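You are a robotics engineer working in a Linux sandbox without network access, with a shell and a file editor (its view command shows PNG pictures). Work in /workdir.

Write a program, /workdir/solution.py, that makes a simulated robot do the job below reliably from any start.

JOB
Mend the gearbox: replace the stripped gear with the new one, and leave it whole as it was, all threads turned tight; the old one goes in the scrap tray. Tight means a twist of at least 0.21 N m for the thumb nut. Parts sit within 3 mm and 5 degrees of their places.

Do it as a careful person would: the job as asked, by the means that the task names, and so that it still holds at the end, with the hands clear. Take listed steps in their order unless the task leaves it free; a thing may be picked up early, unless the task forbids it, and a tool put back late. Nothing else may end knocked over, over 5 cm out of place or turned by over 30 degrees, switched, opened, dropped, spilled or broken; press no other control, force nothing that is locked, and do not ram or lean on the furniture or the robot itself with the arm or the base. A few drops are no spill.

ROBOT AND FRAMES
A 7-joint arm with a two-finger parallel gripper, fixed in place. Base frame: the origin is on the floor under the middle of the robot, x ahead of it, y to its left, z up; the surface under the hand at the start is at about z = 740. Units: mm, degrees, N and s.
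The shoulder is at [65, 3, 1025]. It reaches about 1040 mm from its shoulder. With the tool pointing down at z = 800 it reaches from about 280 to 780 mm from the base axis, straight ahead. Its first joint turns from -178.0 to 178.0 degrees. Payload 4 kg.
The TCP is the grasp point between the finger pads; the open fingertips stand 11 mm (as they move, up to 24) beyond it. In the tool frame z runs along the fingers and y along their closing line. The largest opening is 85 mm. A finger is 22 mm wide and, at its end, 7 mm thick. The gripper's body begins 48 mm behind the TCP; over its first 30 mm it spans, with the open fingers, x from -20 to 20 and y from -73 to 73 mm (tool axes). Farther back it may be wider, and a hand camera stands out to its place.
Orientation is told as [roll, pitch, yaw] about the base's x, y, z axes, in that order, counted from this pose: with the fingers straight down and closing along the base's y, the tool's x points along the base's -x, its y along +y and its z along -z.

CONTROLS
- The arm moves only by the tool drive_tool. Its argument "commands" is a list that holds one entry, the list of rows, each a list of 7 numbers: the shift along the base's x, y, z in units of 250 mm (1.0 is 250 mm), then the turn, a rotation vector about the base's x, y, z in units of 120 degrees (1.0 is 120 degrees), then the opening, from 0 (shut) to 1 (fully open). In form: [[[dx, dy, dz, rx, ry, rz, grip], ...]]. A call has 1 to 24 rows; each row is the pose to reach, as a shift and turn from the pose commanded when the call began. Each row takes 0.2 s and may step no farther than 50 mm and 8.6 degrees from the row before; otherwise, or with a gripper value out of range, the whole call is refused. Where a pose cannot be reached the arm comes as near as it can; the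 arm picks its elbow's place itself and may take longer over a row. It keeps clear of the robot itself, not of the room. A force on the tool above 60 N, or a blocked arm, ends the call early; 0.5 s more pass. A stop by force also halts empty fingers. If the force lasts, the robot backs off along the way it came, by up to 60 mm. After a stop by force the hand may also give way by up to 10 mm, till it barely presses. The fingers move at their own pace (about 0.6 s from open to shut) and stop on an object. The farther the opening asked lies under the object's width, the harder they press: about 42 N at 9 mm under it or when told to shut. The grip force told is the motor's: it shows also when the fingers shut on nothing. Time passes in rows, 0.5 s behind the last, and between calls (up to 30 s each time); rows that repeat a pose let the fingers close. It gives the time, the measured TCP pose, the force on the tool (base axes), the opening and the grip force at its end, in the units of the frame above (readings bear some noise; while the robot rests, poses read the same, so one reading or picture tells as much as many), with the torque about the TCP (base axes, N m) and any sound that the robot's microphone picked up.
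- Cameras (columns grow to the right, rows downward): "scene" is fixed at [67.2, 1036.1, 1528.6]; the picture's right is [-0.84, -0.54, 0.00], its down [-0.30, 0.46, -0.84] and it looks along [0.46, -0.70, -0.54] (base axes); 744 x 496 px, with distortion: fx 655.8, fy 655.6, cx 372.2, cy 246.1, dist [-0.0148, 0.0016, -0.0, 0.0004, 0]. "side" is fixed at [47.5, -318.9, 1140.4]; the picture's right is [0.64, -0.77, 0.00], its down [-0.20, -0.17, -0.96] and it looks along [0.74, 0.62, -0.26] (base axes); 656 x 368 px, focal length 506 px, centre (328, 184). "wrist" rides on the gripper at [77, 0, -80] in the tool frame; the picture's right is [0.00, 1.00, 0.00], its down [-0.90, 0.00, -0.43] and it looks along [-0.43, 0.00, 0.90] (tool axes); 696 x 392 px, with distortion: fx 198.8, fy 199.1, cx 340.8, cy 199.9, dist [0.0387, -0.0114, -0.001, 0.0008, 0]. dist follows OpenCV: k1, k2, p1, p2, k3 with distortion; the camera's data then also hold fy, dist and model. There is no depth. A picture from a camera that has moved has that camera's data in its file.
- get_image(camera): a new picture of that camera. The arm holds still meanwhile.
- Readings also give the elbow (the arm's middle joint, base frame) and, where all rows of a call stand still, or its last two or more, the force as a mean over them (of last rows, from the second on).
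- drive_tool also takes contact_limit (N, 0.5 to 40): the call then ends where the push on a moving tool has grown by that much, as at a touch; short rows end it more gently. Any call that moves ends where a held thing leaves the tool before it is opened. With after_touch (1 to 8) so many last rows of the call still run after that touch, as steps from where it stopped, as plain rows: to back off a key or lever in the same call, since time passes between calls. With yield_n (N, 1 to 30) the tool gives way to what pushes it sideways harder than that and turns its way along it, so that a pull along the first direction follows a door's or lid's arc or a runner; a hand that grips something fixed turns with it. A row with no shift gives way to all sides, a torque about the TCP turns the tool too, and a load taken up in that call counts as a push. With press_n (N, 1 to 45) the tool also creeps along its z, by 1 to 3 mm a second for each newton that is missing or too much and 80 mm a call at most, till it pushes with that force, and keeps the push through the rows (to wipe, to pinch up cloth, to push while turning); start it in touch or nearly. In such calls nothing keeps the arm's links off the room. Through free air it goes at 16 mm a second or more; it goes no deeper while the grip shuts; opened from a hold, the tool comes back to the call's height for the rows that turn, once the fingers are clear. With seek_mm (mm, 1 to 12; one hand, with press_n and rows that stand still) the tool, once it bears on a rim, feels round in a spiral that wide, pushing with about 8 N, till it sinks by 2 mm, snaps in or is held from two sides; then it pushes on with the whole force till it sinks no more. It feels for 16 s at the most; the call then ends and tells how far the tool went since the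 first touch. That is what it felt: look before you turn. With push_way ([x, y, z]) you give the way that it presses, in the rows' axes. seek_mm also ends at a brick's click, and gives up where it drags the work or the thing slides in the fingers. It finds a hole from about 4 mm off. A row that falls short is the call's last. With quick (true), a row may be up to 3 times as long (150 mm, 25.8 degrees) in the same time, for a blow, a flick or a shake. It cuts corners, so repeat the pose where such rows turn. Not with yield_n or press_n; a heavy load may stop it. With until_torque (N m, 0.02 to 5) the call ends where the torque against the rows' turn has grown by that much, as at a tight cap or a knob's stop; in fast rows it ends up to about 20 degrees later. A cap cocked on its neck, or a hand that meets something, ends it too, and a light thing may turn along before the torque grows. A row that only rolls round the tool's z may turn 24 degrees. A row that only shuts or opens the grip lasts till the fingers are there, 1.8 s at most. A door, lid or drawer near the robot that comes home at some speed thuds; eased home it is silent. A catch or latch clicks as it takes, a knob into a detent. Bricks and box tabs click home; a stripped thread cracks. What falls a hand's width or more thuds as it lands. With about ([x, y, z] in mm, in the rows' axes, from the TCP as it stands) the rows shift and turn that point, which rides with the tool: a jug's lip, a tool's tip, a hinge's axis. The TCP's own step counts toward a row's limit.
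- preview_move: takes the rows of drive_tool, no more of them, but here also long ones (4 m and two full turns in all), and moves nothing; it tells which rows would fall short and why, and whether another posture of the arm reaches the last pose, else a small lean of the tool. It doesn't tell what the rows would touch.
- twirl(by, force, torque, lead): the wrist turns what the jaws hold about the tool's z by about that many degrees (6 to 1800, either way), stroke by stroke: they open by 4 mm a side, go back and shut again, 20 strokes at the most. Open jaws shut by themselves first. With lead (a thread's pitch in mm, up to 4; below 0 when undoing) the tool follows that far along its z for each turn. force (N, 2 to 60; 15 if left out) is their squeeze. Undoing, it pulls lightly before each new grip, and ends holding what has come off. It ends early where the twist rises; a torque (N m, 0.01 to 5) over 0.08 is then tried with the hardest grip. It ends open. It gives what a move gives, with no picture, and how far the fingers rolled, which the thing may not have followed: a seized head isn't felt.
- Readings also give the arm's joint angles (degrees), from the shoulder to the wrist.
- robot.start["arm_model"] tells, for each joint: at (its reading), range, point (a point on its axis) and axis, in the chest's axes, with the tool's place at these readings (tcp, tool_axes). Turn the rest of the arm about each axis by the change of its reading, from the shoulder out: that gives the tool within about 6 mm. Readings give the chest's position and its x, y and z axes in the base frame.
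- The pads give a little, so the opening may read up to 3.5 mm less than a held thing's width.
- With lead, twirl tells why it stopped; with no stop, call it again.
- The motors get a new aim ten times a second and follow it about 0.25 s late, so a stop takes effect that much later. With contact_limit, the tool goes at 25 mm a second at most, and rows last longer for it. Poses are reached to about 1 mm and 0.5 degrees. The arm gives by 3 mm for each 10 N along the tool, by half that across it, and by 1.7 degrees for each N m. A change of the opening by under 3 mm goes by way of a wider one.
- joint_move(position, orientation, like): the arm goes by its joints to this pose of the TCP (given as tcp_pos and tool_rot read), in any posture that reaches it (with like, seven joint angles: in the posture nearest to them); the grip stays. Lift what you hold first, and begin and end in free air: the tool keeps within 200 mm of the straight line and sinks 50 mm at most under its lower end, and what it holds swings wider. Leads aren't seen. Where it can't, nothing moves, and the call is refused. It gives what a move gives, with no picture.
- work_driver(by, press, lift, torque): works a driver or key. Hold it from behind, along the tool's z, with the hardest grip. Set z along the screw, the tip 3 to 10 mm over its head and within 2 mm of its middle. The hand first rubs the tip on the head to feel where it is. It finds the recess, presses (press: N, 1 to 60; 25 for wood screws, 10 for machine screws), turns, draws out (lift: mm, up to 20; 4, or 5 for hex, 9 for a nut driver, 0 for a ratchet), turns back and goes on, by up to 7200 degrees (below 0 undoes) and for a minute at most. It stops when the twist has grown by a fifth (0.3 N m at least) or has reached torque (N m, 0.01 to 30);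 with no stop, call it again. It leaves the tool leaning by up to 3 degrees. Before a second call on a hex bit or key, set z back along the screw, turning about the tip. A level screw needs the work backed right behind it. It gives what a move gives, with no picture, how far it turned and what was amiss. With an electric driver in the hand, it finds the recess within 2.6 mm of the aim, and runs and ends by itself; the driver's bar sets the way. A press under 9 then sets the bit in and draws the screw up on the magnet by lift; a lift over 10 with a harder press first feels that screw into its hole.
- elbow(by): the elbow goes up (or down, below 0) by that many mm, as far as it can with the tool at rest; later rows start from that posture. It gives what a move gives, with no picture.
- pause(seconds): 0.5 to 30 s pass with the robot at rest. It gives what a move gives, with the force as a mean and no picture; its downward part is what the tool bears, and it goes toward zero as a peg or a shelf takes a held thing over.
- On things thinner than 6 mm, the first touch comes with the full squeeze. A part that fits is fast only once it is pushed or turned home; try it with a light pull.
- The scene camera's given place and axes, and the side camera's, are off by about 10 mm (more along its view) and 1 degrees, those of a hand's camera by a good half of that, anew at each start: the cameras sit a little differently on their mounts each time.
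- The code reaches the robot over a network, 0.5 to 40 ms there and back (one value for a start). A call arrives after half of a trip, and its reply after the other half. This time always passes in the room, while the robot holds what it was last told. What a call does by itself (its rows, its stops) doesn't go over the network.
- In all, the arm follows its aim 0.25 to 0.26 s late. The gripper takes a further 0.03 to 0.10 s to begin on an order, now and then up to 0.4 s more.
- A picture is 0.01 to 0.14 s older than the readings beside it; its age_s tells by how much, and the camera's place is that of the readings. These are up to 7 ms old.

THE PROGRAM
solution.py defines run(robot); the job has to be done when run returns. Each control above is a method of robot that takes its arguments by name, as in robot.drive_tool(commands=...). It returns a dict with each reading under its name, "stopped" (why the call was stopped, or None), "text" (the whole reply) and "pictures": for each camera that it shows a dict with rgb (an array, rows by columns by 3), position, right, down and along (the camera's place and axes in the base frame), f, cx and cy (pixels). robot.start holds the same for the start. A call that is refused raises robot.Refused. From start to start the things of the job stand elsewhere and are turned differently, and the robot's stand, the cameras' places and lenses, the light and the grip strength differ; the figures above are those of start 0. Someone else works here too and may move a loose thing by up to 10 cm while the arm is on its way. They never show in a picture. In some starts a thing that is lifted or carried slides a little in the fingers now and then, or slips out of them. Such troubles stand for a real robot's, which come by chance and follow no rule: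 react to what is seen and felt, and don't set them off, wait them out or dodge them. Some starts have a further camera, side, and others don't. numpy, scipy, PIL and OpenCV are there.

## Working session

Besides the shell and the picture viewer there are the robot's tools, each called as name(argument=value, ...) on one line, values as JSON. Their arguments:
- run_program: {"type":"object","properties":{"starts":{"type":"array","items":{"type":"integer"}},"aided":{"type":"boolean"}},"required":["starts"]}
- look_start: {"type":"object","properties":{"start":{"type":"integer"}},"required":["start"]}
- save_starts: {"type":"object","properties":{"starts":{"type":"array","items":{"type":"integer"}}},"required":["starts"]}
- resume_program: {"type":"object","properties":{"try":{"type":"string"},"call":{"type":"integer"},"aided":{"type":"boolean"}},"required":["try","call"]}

Start 0 reads:
clock: 0.0
tcp_pos: [458.6, -37.7, 1084.1]
tool_rot: [0.0, -0.1, -0.1]
force: [-0.3, -0.5, 0.1]
ft_torque: [-0.01, -0.01, -0.01]
finger_gap: 85.4
finger_force: 0.1
joint angles: [121.7, -41.9, 80.1, 87.2, 41.8, 98.6, 142.7]
elbow: [211.3, -228.8, 1339.9]
chest position: [0.2, 0.0, 1024.8]
chest axes: [[1.0, 0.0, 0.0], [0.0, 1.0, 0.0], [0.0, 0.0, 1.0]]
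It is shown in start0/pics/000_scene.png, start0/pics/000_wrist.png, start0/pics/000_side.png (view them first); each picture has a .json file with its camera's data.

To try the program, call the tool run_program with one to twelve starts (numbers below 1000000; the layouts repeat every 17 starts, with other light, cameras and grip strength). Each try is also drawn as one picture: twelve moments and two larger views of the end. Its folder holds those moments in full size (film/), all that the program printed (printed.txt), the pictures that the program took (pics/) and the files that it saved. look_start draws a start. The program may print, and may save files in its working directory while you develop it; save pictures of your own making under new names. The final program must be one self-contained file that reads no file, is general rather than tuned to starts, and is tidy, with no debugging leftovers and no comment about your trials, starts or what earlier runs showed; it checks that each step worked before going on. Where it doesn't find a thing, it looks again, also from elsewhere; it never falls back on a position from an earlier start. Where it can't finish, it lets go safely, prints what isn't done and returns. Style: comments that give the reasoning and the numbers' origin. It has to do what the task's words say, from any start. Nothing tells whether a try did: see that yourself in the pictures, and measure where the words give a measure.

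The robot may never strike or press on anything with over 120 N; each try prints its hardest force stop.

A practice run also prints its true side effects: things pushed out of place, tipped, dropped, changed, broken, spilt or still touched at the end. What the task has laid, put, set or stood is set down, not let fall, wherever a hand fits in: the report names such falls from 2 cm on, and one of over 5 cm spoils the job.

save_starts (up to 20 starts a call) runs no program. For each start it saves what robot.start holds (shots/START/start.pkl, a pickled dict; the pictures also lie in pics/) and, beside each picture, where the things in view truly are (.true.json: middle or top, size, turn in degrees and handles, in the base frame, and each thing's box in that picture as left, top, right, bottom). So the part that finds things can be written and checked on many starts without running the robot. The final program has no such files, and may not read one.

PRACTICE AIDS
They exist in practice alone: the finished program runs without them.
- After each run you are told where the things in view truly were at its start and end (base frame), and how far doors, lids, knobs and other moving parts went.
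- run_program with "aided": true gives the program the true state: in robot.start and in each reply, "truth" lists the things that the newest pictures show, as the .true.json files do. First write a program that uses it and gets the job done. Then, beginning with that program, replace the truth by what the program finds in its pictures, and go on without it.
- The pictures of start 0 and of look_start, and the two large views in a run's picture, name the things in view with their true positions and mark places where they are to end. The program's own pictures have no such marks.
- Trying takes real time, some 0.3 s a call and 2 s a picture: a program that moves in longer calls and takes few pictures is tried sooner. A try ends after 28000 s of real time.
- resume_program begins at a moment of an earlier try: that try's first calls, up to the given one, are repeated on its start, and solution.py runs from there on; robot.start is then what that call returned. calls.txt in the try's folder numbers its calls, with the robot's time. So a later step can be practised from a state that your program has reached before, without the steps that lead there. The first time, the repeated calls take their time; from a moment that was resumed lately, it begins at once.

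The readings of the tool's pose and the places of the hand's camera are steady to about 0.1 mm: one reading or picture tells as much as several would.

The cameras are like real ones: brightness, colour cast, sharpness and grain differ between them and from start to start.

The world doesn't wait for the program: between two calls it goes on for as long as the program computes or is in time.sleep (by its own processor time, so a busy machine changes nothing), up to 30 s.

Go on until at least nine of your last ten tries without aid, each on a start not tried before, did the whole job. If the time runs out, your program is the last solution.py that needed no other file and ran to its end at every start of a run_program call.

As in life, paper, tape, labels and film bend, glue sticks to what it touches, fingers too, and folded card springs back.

```bash
cd /workdir; ls -laR . | head -50; cat start0/pics/*.json; nproc; python3 -V; python3 -c "import cv2, scipy, numpy; print(cv2.__version__, scipy.__version__, numpy.__version__)"
```

```text
.:
total 16
drwxr-xr-x  4 agent agent 4096 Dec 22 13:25 .
drwxr-xr-x 22 root  root  4096 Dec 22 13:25 ..
drwxr-xr-x  2 agent agent 4096 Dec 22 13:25 pics
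drwxr-xr-x  3 agent agent 4096 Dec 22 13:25 start0

./pics:
total 8
drwxr-xr-x 2 agent agent 4096 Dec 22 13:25 .
drwxr-xr-x 4 agent agent 4096 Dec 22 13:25 ..

./start0:
total 12
drwxr-xr-x 3 agent agent 4096 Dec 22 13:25 .
drwxr-xr-x 4 agent agent 4096 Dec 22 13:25 ..
drwxr-xr-x 2 agent agent 4096 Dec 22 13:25 pics

./start0/pics:
total 1260
drwxr-xr-x 2 agent agent   4096 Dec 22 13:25 .
drwxr-xr-x 3 agent agent   4096 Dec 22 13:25 ..
-rw-r--r-- 1 agent agent    272 Jan  1  1970 000_scene.json
-rw-r--r-- 1 agent agent 522202 Jan  1  1970 000_scene.png
-rw-r--r-- 1 agent agent    195 Jan  1  1970 000_side.json
-rw-r--r-- 1 agent agent 393796 Jan  1  1970 000_side.png
-rw-r--r-- 1 agent agent    271 Jan  1  1970 000_wrist.json
-rw-r--r-- 1 agent agent 347581 Jan  1  1970 000_wrist.png
{"position": [67.2, 1036.1, 1528.6], "right": [-0.8391, -0.544, 0.0], "down": [-0.2956, 0.4559, -0.8395], "along": [0.4567, -0.7044, -0.5433], "f": 655.8, "cx": 372.2, "cy": 246.1, "fy": 655.6, "dist": [-0.0148, 0.0016, -0.0, 0.0004, 0], "model": "radial", "age_s": 0.136}{"position": [47.5, -318.9, 1140.4], "right": [0.6411, -0.7674, 0.0], "down": [-0.202, -0.1688, -0.9647], "along": [0.7404, 0.6185, -0.2632], "f": 505.5, "cx": 328.0, "cy": 184.0, "age_s": 0.127}{"position": [381.7, -37.5, 1163.2], "right": [0.0004, 1.0, 0.0006], "down": [0.9017, -0.0006, 0.4322], "along": [0.4322, 0.0004, -0.9017], "f": 198.8, "cx": 340.8, "cy": 199.9, "fy": 199.1, "dist": [0.0387, -0.0114, -0.001, 0.0008, 0], "model": "radial", "age_s": 0.126}2
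Python 3.13.15
4.12.0 1.16.1 2.3.5
```

View /workdir/start0/pics/000_scene.png

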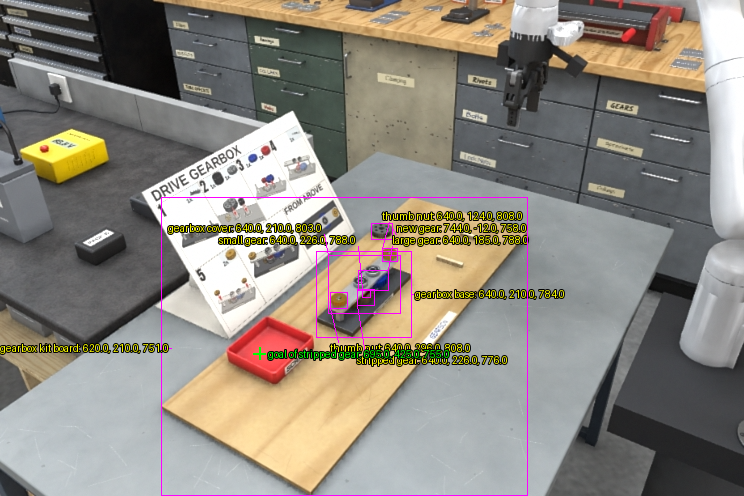

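View /workdir/start0/pics/000_wrist.png

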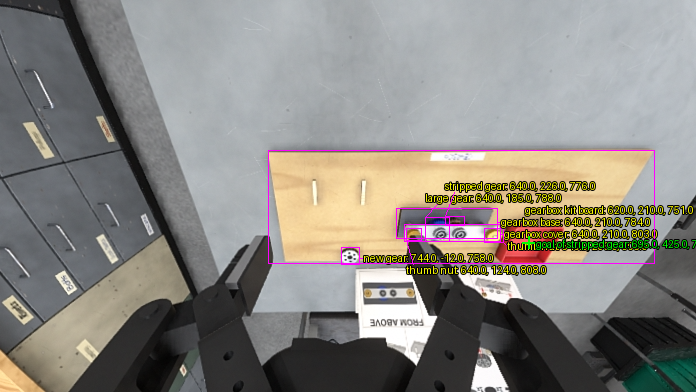

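View /workdir/start0/pics/000_side.png

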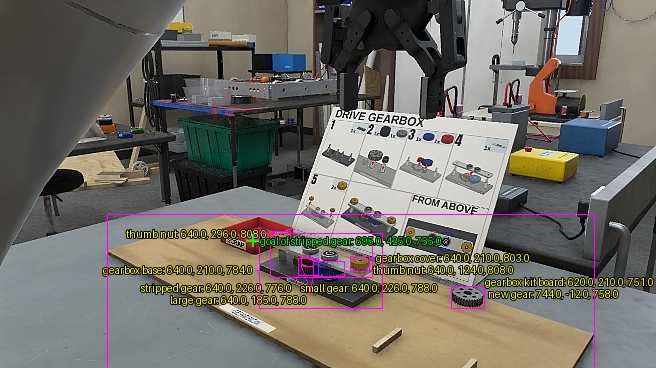

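save_starts(starts=[0,1,2,3,4,5,6,7,8,9,10,11,12,13,14,15,16,17,18,19])

```text
shots/0: start.pkl, pics/000_scene.true.json, pics/000_wrist.true.json, pics/000_side.true.json
shots/1: start.pkl, pics/000_scene.true.json, pics/000_wrist.true.json, pics/000_side.true.json
shots/2: start.pkl, pics/000_scene.true.json, pics/000_wrist.true.json, pics/000_side.true.json
shots/3: start.pkl, pics/000_scene.true.json, pics/000_wrist.true.json, pics/000_side.true.json
shots/4: start.pkl, pics/000_scene.true.json, pics/000_wrist.true.json, pics/000_side.true.json
shots/5: start.pkl, pics/000_scene.true.json, pics/000_wrist.true.json, pics/000_side.true.json
shots/6: start.pkl, pics/000_scene.true.json, pics/000_wrist.true.json, pics/000_side.true.json
shots/7: start.pkl, pics/000_scene.true.json, pics/000_wrist.true.json, pics/000_side.true.json
shots/8: start.pkl, pics/000_scene.true.json, pics/000_wrist.true.json, pics/000_side.true.json
shots/9: start.pkl, pics/000_scene.true.json, pics/000_wrist.true.json, pics/000_side.true.json
shots/10: start.pkl, pics/000_scene.true.json, pics/000_wrist.true.json, pics/000_side.true.json
shots/11: start.pkl, pics/000_scene.true.json, pics/000_wrist.true.json, pics/000_side.true.json
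shots/12: start.pkl, pics/000_scene.true.json, pics/000_wrist.true.json, pics/000_side.true.json
shots/13: start.pkl, pics/000_scene.true.json, pics/000_wrist.true.json, pics/000_side.true.json
shots/14: start.pkl, pics/000_scene.true.json, pics/000_wrist.true.json, pics/000_side.true.json
shots/15: start.pkl, pics/000_scene.true.json, pics/000_wrist.true.json, pics/000_side.true.json
shots/16: start.pkl, pics/000_scene.true.json, pics/000_wrist.true.json, pics/000_side.true.json
shots/17: start.pkl, pics/000_scene.true.json, pics/000_wrist.true.json, pics/000_side.true.json
shots/18: start.pkl, pics/000_scene.true.json, pics/000_wrist.true.json, pics/000_side.true.json
shots/19: start.pkl, pics/000_scene.true.json, pics/000_wrist.true.json, pics/000_side.true.json
```

```bash
cd /workdir; ls shots/0 shots/0/pics; cat shots/0/pics/000_scene.true.json; echo; python3 -c "
import pickle
d=pickle.load(open('shots/0/start.pkl','rb'))
for k,v in d.items():
    if k=='pictures':
        for c,p in v.items(): print(c,{a:(b if a!='rgb' else b.shape) for a,b in p.items()})
    else: print(k,repr(v))
"
```

```text
shots/0:
pics
start.pkl

shots/0/pics:
000_scene.json
000_scene.png
000_scene.true.json
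000_side.json
000_side.png
000_side.true.json
000_wrist.json
000_wrist.png
000_wrist.true.json
{"time_s": 0.0, "things": [{"name": "new gear", "centre": [744.0, -12.0, 758.0], "size": [45.0, 44.0, 12.0], "yaw": 68.0, "tilt": 0, "foot_top_z": [751.0, 764.0], "box": [371, 223, 392, 239]}, {"name": "small gear", "centre": [640.0, 226.0, 788.0], "size": [30.0, 29.0, 12.0], "yaw": -90.0, "tilt": 0, "foot_top_z": [782.0, 794.0], "box": [362, 289, 370, 297]}, {"name": "large gear", "centre": [640.0, 185.0, 788.0], "size": [53.0, 52.0, 12.0], "yaw": -90.0, "tilt": 0, "foot_top_z": [782.0, 794.0], "box": [358, 270, 388, 290]}, {"name": "gearbox cover", "centre": [640.0, 210.0, 803.0], "size": [204.0, 36.0, 14.0], "yaw": -90.0, "tilt": 0, "foot_top_z": [796.0, 810.0], "box": [328, 255, 400, 313]}, {"name": "thumb nut", "centre": [640.0, 296.0, 808.0], "size": [30.0, 30.0, 14.0], "yaw": -90.0, "tilt": 0, "foot_top_z": [801.0, 815.0], "box": [330, 292, 347, 308]}, {"name": "thumb nut", "centre": [640.0, 124.0, 808.0], "size": [30.0, 30.0, 14.0], "yaw": -90.0, "tilt": 0, "foot_top_z": [801.0, 815.0], "box": [382, 248, 397, 261]}, {"name": "stripped gear", "centre": [640.0, 226.0, 776.0], "size": [45.0, 44.0, 12.0], "yaw": -90.0, "tilt": 0, "foot_top_z": [769.0, 782.0], "box": [357, 289, 374, 305]}, {"name": "scrap tray", "top": [695.0, 425.0, 755.0], "size": [96.0, 96.0], "yaw": -90.0}, {"name": "gearbox base", "centre": [640.0, 210.0, 784.0], "size": [210.0, 80.0, 64.0], "yaw": -90.0, "tilt": 0, "foot_top_z": [751.0, 816.0], "box": [316, 251, 411, 337]}, {"name": "gearbox kit board", "centre": [620.0, 210.0, 751.0], "size": [800.0, 300.0, 22.0], "yaw": -90.0, "tilt": 0, "foot_top_z": [740.0, 761.0], "box": [161, 197, 527, 495]}]}
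stopped None
text 'clock: 0.0\ntcp_pos: [458.6, -37.7, 1084.1]\ntool_rot: [0.0, -0.1, -0.1]\nforce: [-0.3, -0.5, 0.1]\nft_torque: [-0.01, -0.01, -0.01]\nfinger_gap: 85.4\nfinger_force: 0.1\njoint angles: [121.7, -41.9, 80.1, 87.2, 41.8, 98.6, 142.7]\nelbow: [211.3, -228.8, 1339.9]\nchest position: [0.2, 0.0, 1024.8]\nchest axes: [[1.0, 0.0, 0.0], [0.0, 1.0, 0.0], [0.0, 0.0, 1.0]]'
clock 0.0
tcp_pos [458.6, -37.7, 1084.1]
tool_rot [0.0, -0.1, -0.1]
force [-0.3, -0.5, 0.1]
ft_torque [-0.01, -0.01, -0.01]
finger_gap 85.4
finger_force 0.1
joint angles [121.7, -41.9, 80.1, 87.2, 41.8, 98.6, 142.7]
elbow [211.3, -228.8, 1339.9]
chest position [0.2, 0.0, 1024.8]
chest axes [[1.0, 0.0, 0.0], [0.0, 1.0, 0.0], [0.0, 0.0, 1.0]]
scene {'position': array([  67.2, 1036.1, 1528.6]), 'right': array([-0.8391, -0.544 ,  0.    ]), 'down': array([-0.2956,  0.4559, -0.8395]), 'along': array([ 0.4567, -0.7044, -0.5433]), 'f': 655.8, 'cx': 372.2, 'cy': 246.1, 'fy': 655.6, 'dist': array([-0.0148,  0.0016, -0.    ,  0.0004,  0.    ]), 'model': 'radial', 'age_s': 0.136, 'rgb': (496, 744, 3)}
wrist {'position': array([ 381.7,  -37.5, 1163.2]), 'right': array([4.e-04, 1.e+00, 6.e-04]), 'down': array([ 9.017e-01, -6.000e-04,  4.322e-01]), 'along': array([ 4.322e-01,  4.000e-04, -9.017e-01]), 'f': 198.8, 'cx': 340.8, 'cy': 199.9, 'fy': 199.1, 'dist': array([ 0.0387, -0.0114, -0.001 ,  0.0008,  0.    ]), 'model': 'radial', 'age_s': 0.126, 'rgb': (392, 696, 3)}
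side {'position': array([  47.5, -318.9, 1140.4]), 'right': array([ 0.6411, -0.7674,  0.    ]), 'down': array([-0.202 , -0.1688, -0.9647]), 'along': array([ 0.7404,  0.6185, -0.2632]), 'f': 505.5, 'cx': 328.0, 'cy': 184.0, 'age_s': 0.127, 'rgb': (368, 656, 3)}
arm_model {'at': [121.72, -41.94, 80.07, 87.22, 41.79, 98.61, 142.66], 'range': [[-175.0, 175.0], [-126.0, 126.0], [-175.0, 175.0], [2.0, 145.0], [-175.0, 175.0], [-117.0, 117.0], [-175.0, 175.0]], 'point': [[60.0, 0.0, -128.4], [64.6, 2.8, 0.0], [143.9, -113.4, 156.5], [214.4, -229.6, 317.2], [375.0, -101.5, 352.9], [458.2, -37.9, 368.9], [458.4, -37.7, 201.5]], 'axis': [[0.0, 0.0, 1.0], [-0.8507, -0.5257, 0.0], [-0.3513, 0.5685, -0.7439], [-0.5319, 0.5326, 0.6583], [-0.7866, -0.5987, -0.1512], [-0.6056, 0.7958, -0.0006], [-0.0016, -0.0004, 1.0]], 'slides': [False, False, False, False, False, False, False], 'tcp': [458.6, -37.6, 59.4], 'tool_axes': [[-1.0, 0.0013, -0.0015], [0.0013, 1.0, 0.0004], [0.0016, 0.0004, -1.0]]}
```

```bash
cd /workdir; python3 -c "
import json,pickle,glob
for s in range(20):
    d=pickle.load(open(f'shots/{s}/start.pkl','rb'))
    print(s,d['tcp_pos'],d['tool_rot'],d['chest position'] if 'chest position' in d else '',[(c,p['rgb'].shape[:2],round(p['f'])) for c,p in d['pictures'].items()])
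    T={}
    for f in glob.glob(f'shots/{s}/pics/*.true.json'):
        t=json.load(open(f))
        t=t if isinstance(t,list) else t.get('things',t)
        for o in t: T[o['name']+str(o.get('middle',o.get('top')))]=o
    if s<20:
      print('   ',' | '.join(f\"{o['name'].replace('gearbox ','')} {o.get('middle',o.get('top'))} {o.get('turn')}\" for k,o in sorted(T.items()) if o['name'] in ('gearbox base','new gear','stripped gear','gearbox kit board','small gear')))
"
```

```text
0 [458.6, -37.7, 1084.1] [0.0, -0.1, -0.1] [0.2, 0.0, 1024.8] [('scene', (496, 744), 656), ('wrist', (392, 696), 199), ('side', (368, 656), 506)]
    base None None | kit board None None | new gear None None | small gear None None | stripped gear None None
1 [447.5, 107.4, 1103.2] [0.1, -0.1, 0.0] [-0.1, 0.1, 1024.9] [('scene', (496, 744), 656), ('wrist', (392, 696), 199), ('side', (368, 656), 506)]
    base None None | kit board None None | new gear None None | small gear None None | stripped gear None None
2 [439.2, 136.1, 1024.6] [0.0, 0.0, 0.0] [-0.1, -0.0, 1024.8] [('scene', (496, 744), 578), ('wrist', (392, 696), 199), ('side', (368, 656), 506)]
    base None None | kit board None None | new gear None None | small gear None None | stripped gear None None
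3 [473.8, -265.7, 1025.8] [0.0, 0.0, 0.0] [0.1, 0.1, 1024.7] [('scene', (496, 744), 652), ('wrist', (392, 696), 199), ('side', (368, 656), 506)]
    base None None | kit board None None | new gear None None | small gear None None | stripped gear None None
4 [364.4, 238.7, 1066.3] [0.0, 0.0, 0.0] [-0.0, -0.0, 1024.8] [('scene', (496, 744), 656), ('wrist', (392, 696), 199), ('side', (368, 656), 506)]
    base None None | kit board None None | new gear None None | small gear None None | stripped gear None None
5 [350.5, 277.3, 1000.2] [0.0, 0.0, 0.0] [-0.1, 0.2, 1024.8] [('scene', (496, 744), 656), ('wrist', (392, 696), 199), ('side', (368, 656), 506)]
    new gear None None | small gear None None | stripped gear None None
6 [486.6, -128.9, 1053.1] [0.0, -0.1, 0.0] [0.0, -0.2, 1024.8] [('scene', (496, 744), 656), ('wrist', (392, 696), 199), ('side', (368, 656), 506)]
    base None None | kit board None None | new gear None None | stripped gear None None
7 [323.3, -326.9, 1041.0] [0.0, 0.0, 0.0] [0.1, 0.1, 1024.9] [('scene', (496, 744), 656), ('wrist', (392, 696), 199), ('side', (368, 656), 506)]
    new gear None None | small gear None None | stripped gear None None
8 [346.3, -278.5, 1003.4] [0.0, 0.0, 0.0] [-0.0, -0.1, 1024.8] [('scene', (496, 744), 656), ('wrist', (392, 696), 199), ('side', (368, 656), 506)]
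    new gear None None | small gear None None | stripped gear None None
9 [519.7, -158.5, 1030.2] [0.0, 0.0, 0.0] [-0.2, -0.0, 1025.0] [('scene', (496, 744), 656), ('wrist', (392, 696), 199), ('side', (368, 656), 506)]
    base None None | kit board None None | new gear None None | small gear None None | stripped gear None None
10 [457.2, -51.4, 1046.1] [0.0, 0.0, 0.0] [0.0, 0.0, 1024.8] [('scene', (496, 744), 656), ('wrist', (392, 696), 199), ('side', (368, 656), 506)]
    base None None | kit board None None | new gear None None | small gear None None | stripped gear None None
11 [420.4, -207.0, 1074.7] [0.0, 0.0, 0.0] [0.1, 0.2, 1025.1] [('scene', (496, 744), 656), ('wrist', (392, 696), 199), ('side', (368, 656), 506)]
    new gear None None | stripped gear None None
12 [401.9, -223.3, 1103.1] [0.0, 0.0, 0.0] [-0.3, -0.0, 1024.9] [('scene', (496, 744), 656), ('wrist', (392, 696), 199), ('side', (368, 656), 506)]
    new gear None None | stripped gear None None
13 [449.4, 97.6, 1057.1] [0.0, 0.0, 0.0] [0.2, -0.1, 1024.9] [('scene', (496, 744), 647), ('wrist', (392, 696), 199), ('side', (368, 656), 506)]
    base None None | kit board None None | new gear None None | small gear None None | stripped gear None None
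14 [452.9, -79.0, 1086.5] [0.0, 0.0, 0.0] [-0.1, -0.1, 1024.8] [('scene', (496, 744), 656), ('wrist', (392, 696), 199), ('side', (368, 656), 506)]
    new gear None None | small gear None None | stripped gear None None
15 [443.4, 122.7, 1046.0] [0.1, -0.1, -0.1] [0.3, -0.0, 1024.8] [('scene', (496, 744), 656), ('wrist', (392, 696), 199), ('side', (368, 656), 506)]
    new gear None None | small gear None None | stripped gear None None
16 [454.9, 66.8, 1074.7] [0.0, 0.0, 0.0] [0.0, 0.1, 1024.9] [('scene', (496, 744), 656), ('wrist', (392, 696), 199), ('side', (368, 656), 506)]
    base None None | kit board None None | new gear None None | small gear None None | stripped gear None None
17 [513.7, -177.3, 1028.2] [0.0, 0.0, 0.0] [0.2, -0.1, 1024.8] [('scene', (496, 744), 656), ('wrist', (392, 696), 199), ('side', (368, 656), 506)]
    new gear None None | small gear None None | stripped gear None None
18 [430.0, -304.4, 1061.4] [0.0, 0.0, 0.0] [0.0, -0.0, 1024.9] [('scene', (496, 744), 621), ('wrist', (392, 696), 199), ('side', (368, 656), 506)]
    new gear None None | small gear None None | stripped gear None None
19 [337.5, -324.2, 1063.1] [0.0, 0.0, 0.0] [-0.2, -0.0, 1024.8] [('scene', (496, 744), 656), ('wrist', (392, 696), 199), ('side', (368, 656), 506)]
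    new gear None None | small gear None None | stripped gear None None
```

```bash
cd /workdir; mkdir -p dev; cat > dev/summ.py <<'E'
import json,pickle,glob,sys
for s in map(int,sys.argv[1:]):
    T={}
    for f in glob.glob(f'shots/{s}/pics/*.true.json'):
        for o in json.load(open(f))['things']: T[o['name']+str(o.get('centre',o.get('top')))]=o
    print(s)
    for k,o in sorted(T.items()): print('   ',o['name'],o.get('centre',o.get('top')),o['size'],o['yaw'],o.get('foot_top_z'),{a:b for a,b in o.items() if a not in('name','centre','top','size','yaw','foot_top_z','box','tilt')} or '')
E
python3 dev/summ.py $(seq 0 19)
```

```text
0
    gearbox base [640.0, 210.0, 784.0] [210.0, 80.0, 64.0] -90.0 [751.0, 816.0] 
    gearbox cover [640.0, 210.0, 803.0] [204.0, 36.0, 14.0] -90.0 [796.0, 810.0] 
    gearbox kit board [620.0, 210.0, 751.0] [800.0, 300.0, 22.0] -90.0 [740.0, 761.0] 
    large gear [640.0, 185.0, 788.0] [53.0, 52.0, 12.0] -90.0 [782.0, 794.0] 
    new gear [744.0, -12.0, 758.0] [45.0, 44.0, 12.0] 68.0 [751.0, 764.0] 
    scrap tray [695.0, 425.0, 755.0] [96.0, 96.0] -90.0 None 
    small gear [640.0, 226.0, 788.0] [30.0, 29.0, 12.0] -90.0 [782.0, 794.0] 
    stripped gear [640.0, 226.0, 776.0] [45.0, 44.0, 12.0] -90.0 [769.0, 782.0] 
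    thumb nut [640.0, 124.0, 808.0] [30.0, 30.0, 14.0] -90.0 [801.0, 815.0] 
    thumb nut [640.0, 296.0, 808.0] [30.0, 30.0, 14.0] -90.0 [801.0, 815.0] 
1
    gearbox base [690.0, 10.0, 784.0] [210.0, 80.0, 64.0] -90.0 [751.0, 816.0] 
    gearbox cover [690.0, 10.0, 803.0] [204.0, 36.0, 14.0] -90.0 [796.0, 810.0] 
    gearbox kit board [670.0, 10.0, 751.0] [800.0, 300.0, 22.0] -90.0 [740.0, 761.0] 
    large gear [690.0, -15.0, 788.0] [53.0, 52.0, 12.0] -90.0 [782.0, 794.0] 
    new gear [792.0, -259.0, 758.0] [45.0, 44.0, 12.0] 34.0 [751.0, 764.0] 
    scrap tray [745.0, 225.0, 755.0] [96.0, 96.0] -90.0 None 
    small gear [690.0, 26.0, 788.0] [30.0, 29.0, 12.0] -90.0 [782.0, 794.0] 
    stripped gear [690.0, 26.0, 776.0] [45.0, 44.0, 12.0] -90.0 [769.0, 782.0] 
    thumb nut [690.0, -76.0, 808.0] [30.0, 30.0, 14.0] -90.0 [801.0, 815.0] 
    thumb nut [690.0, 96.0, 808.0] [30.0, 30.0, 14.0] -90.0 [801.0, 815.0] 
2
    gearbox base [640.0, -90.0, 784.0] [210.0, 80.0, 64.0] -90.0 [751.0, 816.0] 
    gearbox cover [640.0, -90.0, 803.0] [204.0, 36.0, 14.0] -90.0 [796.0, 810.0] 
    gearbox kit board [620.0, -90.0, 751.0] [800.0, 300.0, 22.0] -90.0 [740.0, 761.0] 
    large gear [640.0, -116.0, 788.0] [53.0, 52.0, 12.0] -90.0 [782.0, 794.0] 
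    new gear [639.0, -301.0, 758.0] [45.0, 44.0, 12.0] -100.0 [751.0, 764.0] 
    scrap tray [695.0, 125.0, 755.0] [96.0, 96.0] -90.0 None 
    scrap tray [695.0, 125.0, 765.0] [110.0, 110.0, 28.0] -90.0 [751.0, 779.0] 
    small gear [640.0, -74.0, 788.0] [30.0, 29.0, 12.0] -90.0 [782.0, 794.0] 
    stripped gear [640.0, -74.0, 776.0] [45.0, 44.0, 12.0] -90.0 [769.0, 782.0] 
    thumb nut [640.0, -176.0, 808.0] [30.0, 30.0, 14.0] -90.0 [801.0, 815.0] 
    thumb nut [640.0, -4.0, 808.0] [30.0, 30.0, 14.0] -90.0 [801.0, 815.0] 
3
    gearbox base [640.0, -90.0, 784.0] [210.0, 80.0, 64.0] -90.0 [751.0, 816.0] 
    gearbox cover [640.0, -90.0, 803.0] [204.0, 36.0, 14.0] -90.0 [796.0, 810.0] 
    gearbox kit board [620.0, -90.0, 751.0] [800.0, 300.0, 22.0] -90.0 [740.0, 761.0] 
    large gear [640.0, -116.0, 788.0] [53.0, 52.0, 12.0] -90.0 [782.0, 794.0] 
    new gear [742.0, -61.0, 758.0] [45.0, 44.0, 12.0] -139.0 [751.0, 764.0] 
    scrap tray [695.0, 125.0, 755.0] [96.0, 96.0] -90.0 None 
    small gear [640.0, -74.0, 788.0] [30.0, 29.0, 12.0] -90.0 [782.0, 794.0] 
    stripped gear [640.0, -74.0, 776.0] [45.0, 44.0, 12.0] -90.0 [769.0, 782.0] 
    thumb nut [640.0, -176.0, 808.0] [30.0, 30.0, 14.0] -90.0 [801.0, 815.0] 
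    thumb nut [640.0, -4.0, 808.0] [30.0, 30.0, 14.0] -90.0 [801.0, 815.0] 
4
    gear spacer [640.0, 34.0, 776.0] [21.0, 21.0, 12.0] -90.0 [769.0, 782.0] 
    gearbox base [640.0, 60.0, 784.0] [210.0, 80.0, 64.0] -90.0 [751.0, 816.0] 
    gearbox cover [640.0, 60.0, 803.0] [204.0, 36.0, 14.0] -90.0 [796.0, 810.0] 
    gearbox kit board [620.0, 60.0, 751.0] [800.0, 300.0, 22.0] -90.0 [740.0, 761.0] 
    large gear [640.0, 34.0, 788.0] [53.0, 52.0, 12.0] -90.0 [782.0, 794.0] 
    new gear [678.0, -227.0, 758.0] [45.0, 44.0, 12.0] -42.0 [751.0, 764.0] 
    scrap tray [695.0, 275.0, 755.0] [96.0, 96.0] -90.0 None 
    small gear [640.0, 76.0, 788.0] [30.0, 29.0, 12.0] -90.0 [782.0, 794.0] 
    stripped gear [640.0, 76.0, 776.0] [45.0, 44.0, 12.0] -90.0 [769.0, 782.0] 
    thumb nut [640.0, -26.0, 808.0] [30.0, 30.0, 14.0] -90.0 [801.0, 815.0] 
    thumb nut [640.0, 146.0, 808.0] [30.0, 30.0, 14.0] -90.0 [801.0, 815.0] 
5
    gear spacer [640.0, -66.0, 776.0] [21.0, 21.0, 12.0] -90.0 [769.0, 782.0] 
    gearbox cover [640.0, -40.0, 803.0] [204.0, 36.0, 14.0] -90.0 [796.0, 810.0] 
    large gear [640.0, -66.0, 788.0] [53.0, 52.0, 12.0] -90.0 [782.0, 794.0] 
    new gear [737.0, -7.0, 758.0] [45.0, 44.0, 12.0] 96.0 [751.0, 764.0] 
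    scrap tray [695.0, 175.0, 755.0] [96.0, 96.0] -90.0 None 
    scrap tray [695.0, 175.0, 765.0] [110.0, 110.0, 28.0] -90.0 [751.0, 779.0] 
    small gear [640.0, -24.0, 788.0] [30.0, 29.0, 12.0] -90.0 [782.0, 794.0] 
    stripped gear [640.0, -24.0, 776.0] [45.0, 44.0, 12.0] -90.0 [769.0, 782.0] 
    thumb nut [640.0, -126.0, 808.0] [30.0, 30.0, 14.0] -90.0 [801.0, 815.0] 
    thumb nut [640.0, 46.0, 808.0] [30.0, 30.0, 14.0] -90.0 [801.0, 815.0] 
6
    gearbox base [690.0, 60.0, 784.0] [210.0, 80.0, 64.0] -90.0 [751.0, 816.0] 
    gearbox cover [690.0, 60.0, 803.0] [204.0, 36.0, 14.0] -90.0 [796.0, 810.0] 
    gearbox kit board [670.0, 60.0, 751.0] [800.0, 300.0, 22.0] -90.0 [740.0, 761.0] 
    large gear [690.0, 35.0, 788.0] [53.0, 52.0, 12.0] -90.0 [782.0, 794.0] 
    new gear [692.0, -180.0, 758.0] [45.0, 44.0, 12.0] 86.0 [751.0, 764.0] 
    scrap tray [745.0, 275.0, 755.0] [96.0, 96.0] -90.0 None 
    stripped gear [690.0, 76.0, 776.0] [45.0, 44.0, 12.0] -90.0 [769.0, 782.0] 
    thumb nut [690.0, -26.0, 808.0] [30.0, 30.0, 14.0] -90.0 [801.0, 815.0] 
    thumb nut [690.0, 146.0, 808.0] [30.0, 30.0, 14.0] -90.0 [801.0, 815.0] 
7
    gearbox cover [690.0, -40.0, 803.0] [204.0, 36.0, 14.0] -90.0 [796.0, 810.0] 
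    large gear [690.0, -66.0, 788.0] [53.0, 52.0, 12.0] -90.0 [782.0, 794.0] 
    new gear [707.0, -220.0, 758.0] [45.0, 44.0, 12.0] -9.0 [751.0, 764.0] 
    scrap tray [745.0, 175.0, 755.0] [96.0, 96.0] -90.0 None 
    small gear [690.0, -24.0, 788.0] [30.0, 29.0, 12.0] -90.0 [782.0, 794.0] 
    stripped gear [690.0, -24.0, 776.0] [45.0, 44.0, 12.0] -90.0 [769.0, 782.0] 
    thumb nut [690.0, -126.0, 808.0] [30.0, 30.0, 14.0] -90.0 [801.0, 815.0] 
    thumb nut [690.0, 46.0, 808.0] [30.0, 30.0, 14.0] -90.0 [801.0, 815.0] 
8
    gearbox cover [690.0, -40.0, 803.0] [204.0, 36.0, 14.0] -90.0 [796.0, 810.0] 
    large gear [690.0, -65.0, 788.0] [53.0, 52.0, 12.0] -90.0 [782.0, 794.0] 
    new gear [801.0, -12.0, 758.0] [45.0, 44.0, 12.0] -5.0 [751.0, 764.0] 
    scrap tray [745.0, 175.0, 755.0] [96.0, 96.0] -90.0 None 
    small gear [690.0, -24.0, 788.0] [30.0, 29.0, 12.0] -90.0 [782.0, 794.0] 
    stripped gear [690.0, -24.0, 776.0] [45.0, 44.0, 12.0] -90.0 [769.0, 782.0] 
    thumb nut [690.0, -126.0, 808.0] [30.0, 30.0, 14.0] -90.0 [801.0, 815.0] 
    thumb nut [690.0, 46.0, 808.0] [30.0, 30.0, 14.0] -90.0 [801.0, 815.0] 
9
    gearbox base [690.0, -40.0, 784.0] [210.0, 80.0, 64.0] -90.0 [751.0, 816.0] 
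    gearbox cover [690.0, -40.0, 803.0] [204.0, 36.0, 14.0] -90.0 [796.0, 810.0] 
    gearbox kit board [670.0, -40.0, 751.0] [800.0, 300.0, 22.0] -90.0 [740.0, 761.0] 
    large gear [690.0, -65.0, 788.0] [53.0, 52.0, 12.0] -90.0 [782.0, 794.0] 
    new gear [770.0, -140.0, 758.0] [45.0, 44.0, 12.0] 85.0 [751.0, 764.0] 
    scrap tray [745.0, 175.0, 755.0] [96.0, 96.0] -90.0 None 
    small gear [690.0, -24.0, 788.0] [30.0, 29.0, 12.0] -90.0 [782.0, 794.0] 
    stripped gear [690.0, -24.0, 776.0] [45.0, 44.0, 12.0] -90.0 [769.0, 782.0] 
    thumb nut [690.0, -126.0, 808.0] [30.0, 30.0, 14.0] -90.0 [801.0, 815.0] 
    thumb nut [690.0, 46.0, 808.0] [30.0, 30.0, 14.0] -90.0 [801.0, 815.0] 
10
    gearbox base [640.0, 10.0, 784.0] [210.0, 80.0, 64.0] -90.0 [751.0, 816.0] 
    gearbox cover [640.0, 10.0, 803.0] [204.0, 36.0, 14.0] -90.0 [796.0, 810.0] 
    gearbox kit board [620.0, 10.0, 751.0] [800.0, 300.0, 22.0] -90.0 [740.0, 761.0] 
    large gear [640.0, -16.0, 788.0] [53.0, 52.0, 12.0] -90.0 [782.0, 794.0] 
    new gear [723.0, -141.0, 758.0] [45.0, 44.0, 12.0] -87.0 [751.0, 764.0] 
    scrap tray [695.0, 225.0, 755.0] [96.0, 96.0] -90.0 None 
    small gear [640.0, 26.0, 788.0] [30.0, 29.0, 12.0] -90.0 [782.0, 794.0] 
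    stripped gear [640.0, 26.0, 776.0] [45.0, 44.0, 12.0] -90.0 [769.0, 782.0] 
    thumb nut [640.0, -76.0, 808.0] [30.0, 30.0, 14.0] -90.0 [801.0, 815.0] 
    thumb nut [640.0, 96.0, 808.0] [30.0, 30.0, 14.0] -90.0 [801.0, 815.0] 
11
    gearbox cover [690.0, 60.0, 803.0] [204.0, 36.0, 14.0] -90.0 [796.0, 810.0] 
    large gear [690.0, 34.0, 788.0] [53.0, 52.0, 12.0] -90.0 [782.0, 794.0] 
    new gear [751.0, -185.0, 758.0] [45.0, 44.0, 12.0] 76.0 [751.0, 764.0] 
    scrap tray [745.0, 275.0, 755.0] [96.0, 96.0] -90.0 None 
    stripped gear [690.0, 76.0, 776.0] [45.0, 44.0, 12.0] -90.0 [769.0, 782.0] 
    thumb nut [690.0, -26.0, 808.0] [30.0, 30.0, 14.0] -90.0 [801.0, 815.0] 
    thumb nut [690.0, 146.0, 808.0] [30.0, 30.0, 14.0] -90.0 [801.0, 815.0] 
12
    gearbox cover [640.0, -40.0, 803.0] [204.0, 36.0, 14.0] -90.0 [796.0, 810.0] 
    large gear [640.0, -66.0, 788.0] [53.0, 52.0, 12.0] -90.0 [782.0, 794.0] 
    new gear [725.0, -174.0, 758.0] [45.0, 44.0, 12.0] 50.0 [751.0, 764.0] 
    scrap tray [695.0, 175.0, 755.0] [96.0, 96.0] -90.0 None 
    stripped gear [640.0, -24.0, 776.0] [45.0, 44.0, 12.0] -90.0 [769.0, 782.0] 
    thumb nut [640.0, -126.0, 808.0] [30.0, 30.0, 14.0] -90.0 [801.0, 815.0] 
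    thumb nut [640.0, 46.0, 808.0] [30.0, 30.0, 14.0] -90.0 [801.0, 815.0] 
13
    gearbox base [640.0, -90.0, 784.0] [210.0, 80.0, 64.0] -90.0 [751.0, 816.0] 
    gearbox cover [640.0, -90.0, 803.0] [204.0, 36.0, 14.0] -90.0 [796.0, 810.0] 
    gearbox kit board [620.0, -90.0, 751.0] [800.0, 300.0, 22.0] -90.0 [740.0, 761.0] 
    large gear [640.0, -116.0, 788.0] [53.0, 52.0, 12.0] -90.0 [782.0, 794.0] 
    new gear [670.0, -303.0, 758.0] [45.0, 44.0, 12.0] -67.0 [751.0, 764.0] 
    scrap tray [695.0, 125.0, 755.0] [96.0, 96.0] -90.0 None 
    scrap tray [695.0, 125.0, 765.0] [110.0, 110.0, 28.0] -90.0 [751.0, 779.0] 
    small gear [640.0, -74.0, 788.0] [30.0, 29.0, 12.0] -90.0 [782.0, 794.0] 
    stripped gear [640.0, -74.0, 776.0] [45.0, 44.0, 12.0] -90.0 [769.0, 782.0] 
    thumb nut [640.0, -176.0, 808.0] [30.0, 30.0, 14.0] -90.0 [801.0, 815.0] 
    thumb nut [640.0, -4.0, 808.0] [30.0, 30.0, 14.0] -90.0 [801.0, 815.0] 
14
    gearbox cover [740.0, 110.0, 803.0] [204.0, 36.0, 14.0] -90.0 [796.0, 810.0] 
    large gear [740.0, 84.0, 788.0] [53.0, 52.0, 12.0] -90.0 [782.0, 794.0] 
    new gear [708.0, -62.0, 758.0] [45.0, 44.0, 12.0] 11.0 [751.0, 764.0] 
    scrap tray [795.0, 325.0, 755.0] [96.0, 96.0] -90.0 None 
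    small gear [740.0, 126.0, 788.0] [30.0, 29.0, 12.0] -90.0 [782.0, 794.0] 
    stripped gear [740.0, 126.0, 776.0] [45.0, 44.0, 12.0] -90.0 [769.0, 782.0] 
    thumb nut [740.0, 196.0, 808.0] [30.0, 30.0, 14.0] -90.0 [801.0, 815.0] 
    thumb nut [740.0, 24.0, 808.0] [30.0, 30.0, 14.0] -90.0 [801.0, 815.0] 
15
    gearbox cover [640.0, -190.0, 803.0] [204.0, 36.0, 14.0] -90.0 [796.0, 810.0] 
    large gear [640.0, -216.0, 788.0] [53.0, 52.0, 12.0] -90.0 [782.0, 794.0] 
    new gear [555.0, -327.0, 758.0] [45.0, 44.0, 12.0] 104.0 [751.0, 764.0] 
    scrap tray [695.0, 25.0, 755.0] [96.0, 96.0] -90.0 None 
    scrap tray [695.0, 25.0, 765.0] [110.0, 110.0, 28.0] -90.0 [751.0, 779.0] 
    small gear [640.0, -174.0, 788.0] [30.0, 29.0, 12.0] -90.0 [782.0, 794.0] 
    stripped gear [640.0, -174.0, 776.0] [45.0, 44.0, 12.0] -90.0 [769.0, 782.0] 
    thumb nut [640.0, -104.0, 808.0] [30.0, 30.0, 14.0] -90.0 [801.0, 815.0] 
    thumb nut [640.0, -276.0, 808.0] [30.0, 30.0, 14.0] -90.0 [801.0, 815.0] 
16
    gearbox base [640.0, 10.0, 784.0] [210.0, 80.0, 64.0] -90.0 [751.0, 816.0] 
    gearbox cover [640.0, 10.0, 803.0] [204.0, 36.0, 14.0] -90.0 [796.0, 810.0] 
    gearbox kit board [620.0, 10.0, 751.0] [800.0, 300.0, 22.0] -90.0 [740.0, 761.0] 
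    large gear [640.0, -16.0, 788.0] [53.0, 52.0, 12.0] -90.0 [782.0, 794.0] 
    new gear [696.0, -147.0, 758.0] [45.0, 44.0, 12.0] -124.0 [751.0, 764.0] 
    scrap tray [695.0, 225.0, 755.0] [96.0, 96.0] -90.0 None 
    scrap tray [695.0, 225.0, 765.0] [110.0, 110.0, 28.0] -90.0 [751.0, 779.0] 
    small gear [640.0, 26.0, 788.0] [30.0, 29.0, 12.0] -90.0 [782.0, 794.0] 
    stripped gear [640.0, 26.0, 776.0] [45.0, 44.0, 12.0] -90.0 [769.0, 782.0] 
    thumb nut [640.0, -76.0, 808.0] [30.0, 30.0, 14.0] -90.0 [801.0, 815.0] 
    thumb nut [640.0, 96.0, 808.0] [30.0, 30.0, 14.0] -90.0 [801.0, 815.0] 
17
    gearbox cover [640.0, 210.0, 803.0] [204.0, 36.0, 14.0] -90.0 [796.0, 810.0] 
    large gear [640.0, 185.0, 788.0] [53.0, 52.0, 12.0] -90.0 [782.0, 794.0] 
    new gear [744.0, -12.0, 758.0] [45.0, 44.0, 12.0] 68.0 [751.0, 764.0] 
    scrap tray [695.0, 425.0, 755.0] [96.0, 96.0] -90.0 None 
    small gear [640.0, 226.0, 788.0] [30.0, 29.0, 12.0] -90.0 [782.0, 794.0] 
    stripped gear [640.0, 226.0, 776.0] [45.0, 44.0, 12.0] -90.0 [769.0, 782.0] 
    thumb nut [640.0, 124.0, 808.0] [30.0, 30.0, 14.0] -90.0 [801.0, 815.0] 
    thumb nut [640.0, 296.0, 808.0] [30.0, 30.0, 14.0] -90.0 [801.0, 815.0] 
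18
    gearbox cover [690.0, 10.0, 803.0] [204.0, 36.0, 14.0] -90.0 [796.0, 810.0] 
    large gear [690.0, -15.0, 788.0] [53.0, 52.0, 12.0] -90.0 [782.0, 794.0] 
    new gear [792.0, -259.0, 758.0] [45.0, 44.0, 12.0] 34.0 [751.0, 764.0] 
    scrap tray [745.0, 225.0, 755.0] [96.0, 96.0] -90.0 None 
    small gear [690.0, 26.0, 788.0] [30.0, 29.0, 12.0] -90.0 [782.0, 794.0] 
    stripped gear [690.0, 26.0, 776.0] [45.0, 44.0, 12.0] -90.0 [769.0, 782.0] 
    thumb nut [690.0, -76.0, 808.0] [30.0, 30.0, 14.0] -90.0 [801.0, 815.0] 
    thumb nut [690.0, 96.0, 808.0] [30.0, 30.0, 14.0] -90.0 [801.0, 815.0] 
19
    gearbox cover [640.0, -90.0, 803.0] [204.0, 36.0, 14.0] -90.0 [796.0, 810.0] 
    large gear [640.0, -116.0, 788.0] [53.0, 52.0, 12.0] -90.0 [782.0, 794.0] 
    new gear [639.0, -301.0, 758.0] [45.0, 44.0, 12.0] -100.0 [751.0, 764.0] 
    scrap tray [695.0, 125.0, 755.0] [96.0, 96.0] -90.0 None 
    small gear [640.0, -74.0, 788.0] [30.0, 29.0, 12.0] -90.0 [782.0, 794.0] 
    stripped gear [640.0, -74.0, 776.0] [45.0, 44.0, 12.0] -90.0 [769.0, 782.0] 
    thumb nut [640.0, -176.0, 808.0] [30.0, 30.0, 14.0] -90.0 [801.0, 815.0] 
    thumb nut [640.0, -4.0, 808.0] [30.0, 30.0, 14.0] -90.0 [801.0, 815.0] 
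```

```bash
cd /workdir; python3 -c "
from PIL import Image
for cam,(w,h),n in (('scene',(744,496),3),('wrist',(696,392),3)):
  for b in range(0,18,9):
    im=Image.new('RGB',(w*3,h*3))
    for i in range(9):
        im.paste(Image.open(f'shots/{b+i}/pics/000_{cam}.png'),(i%3*w,i//3*h))
    im.save(f'pics/m_{cam}_{b}.png')
"
```

```text
(no output)
```

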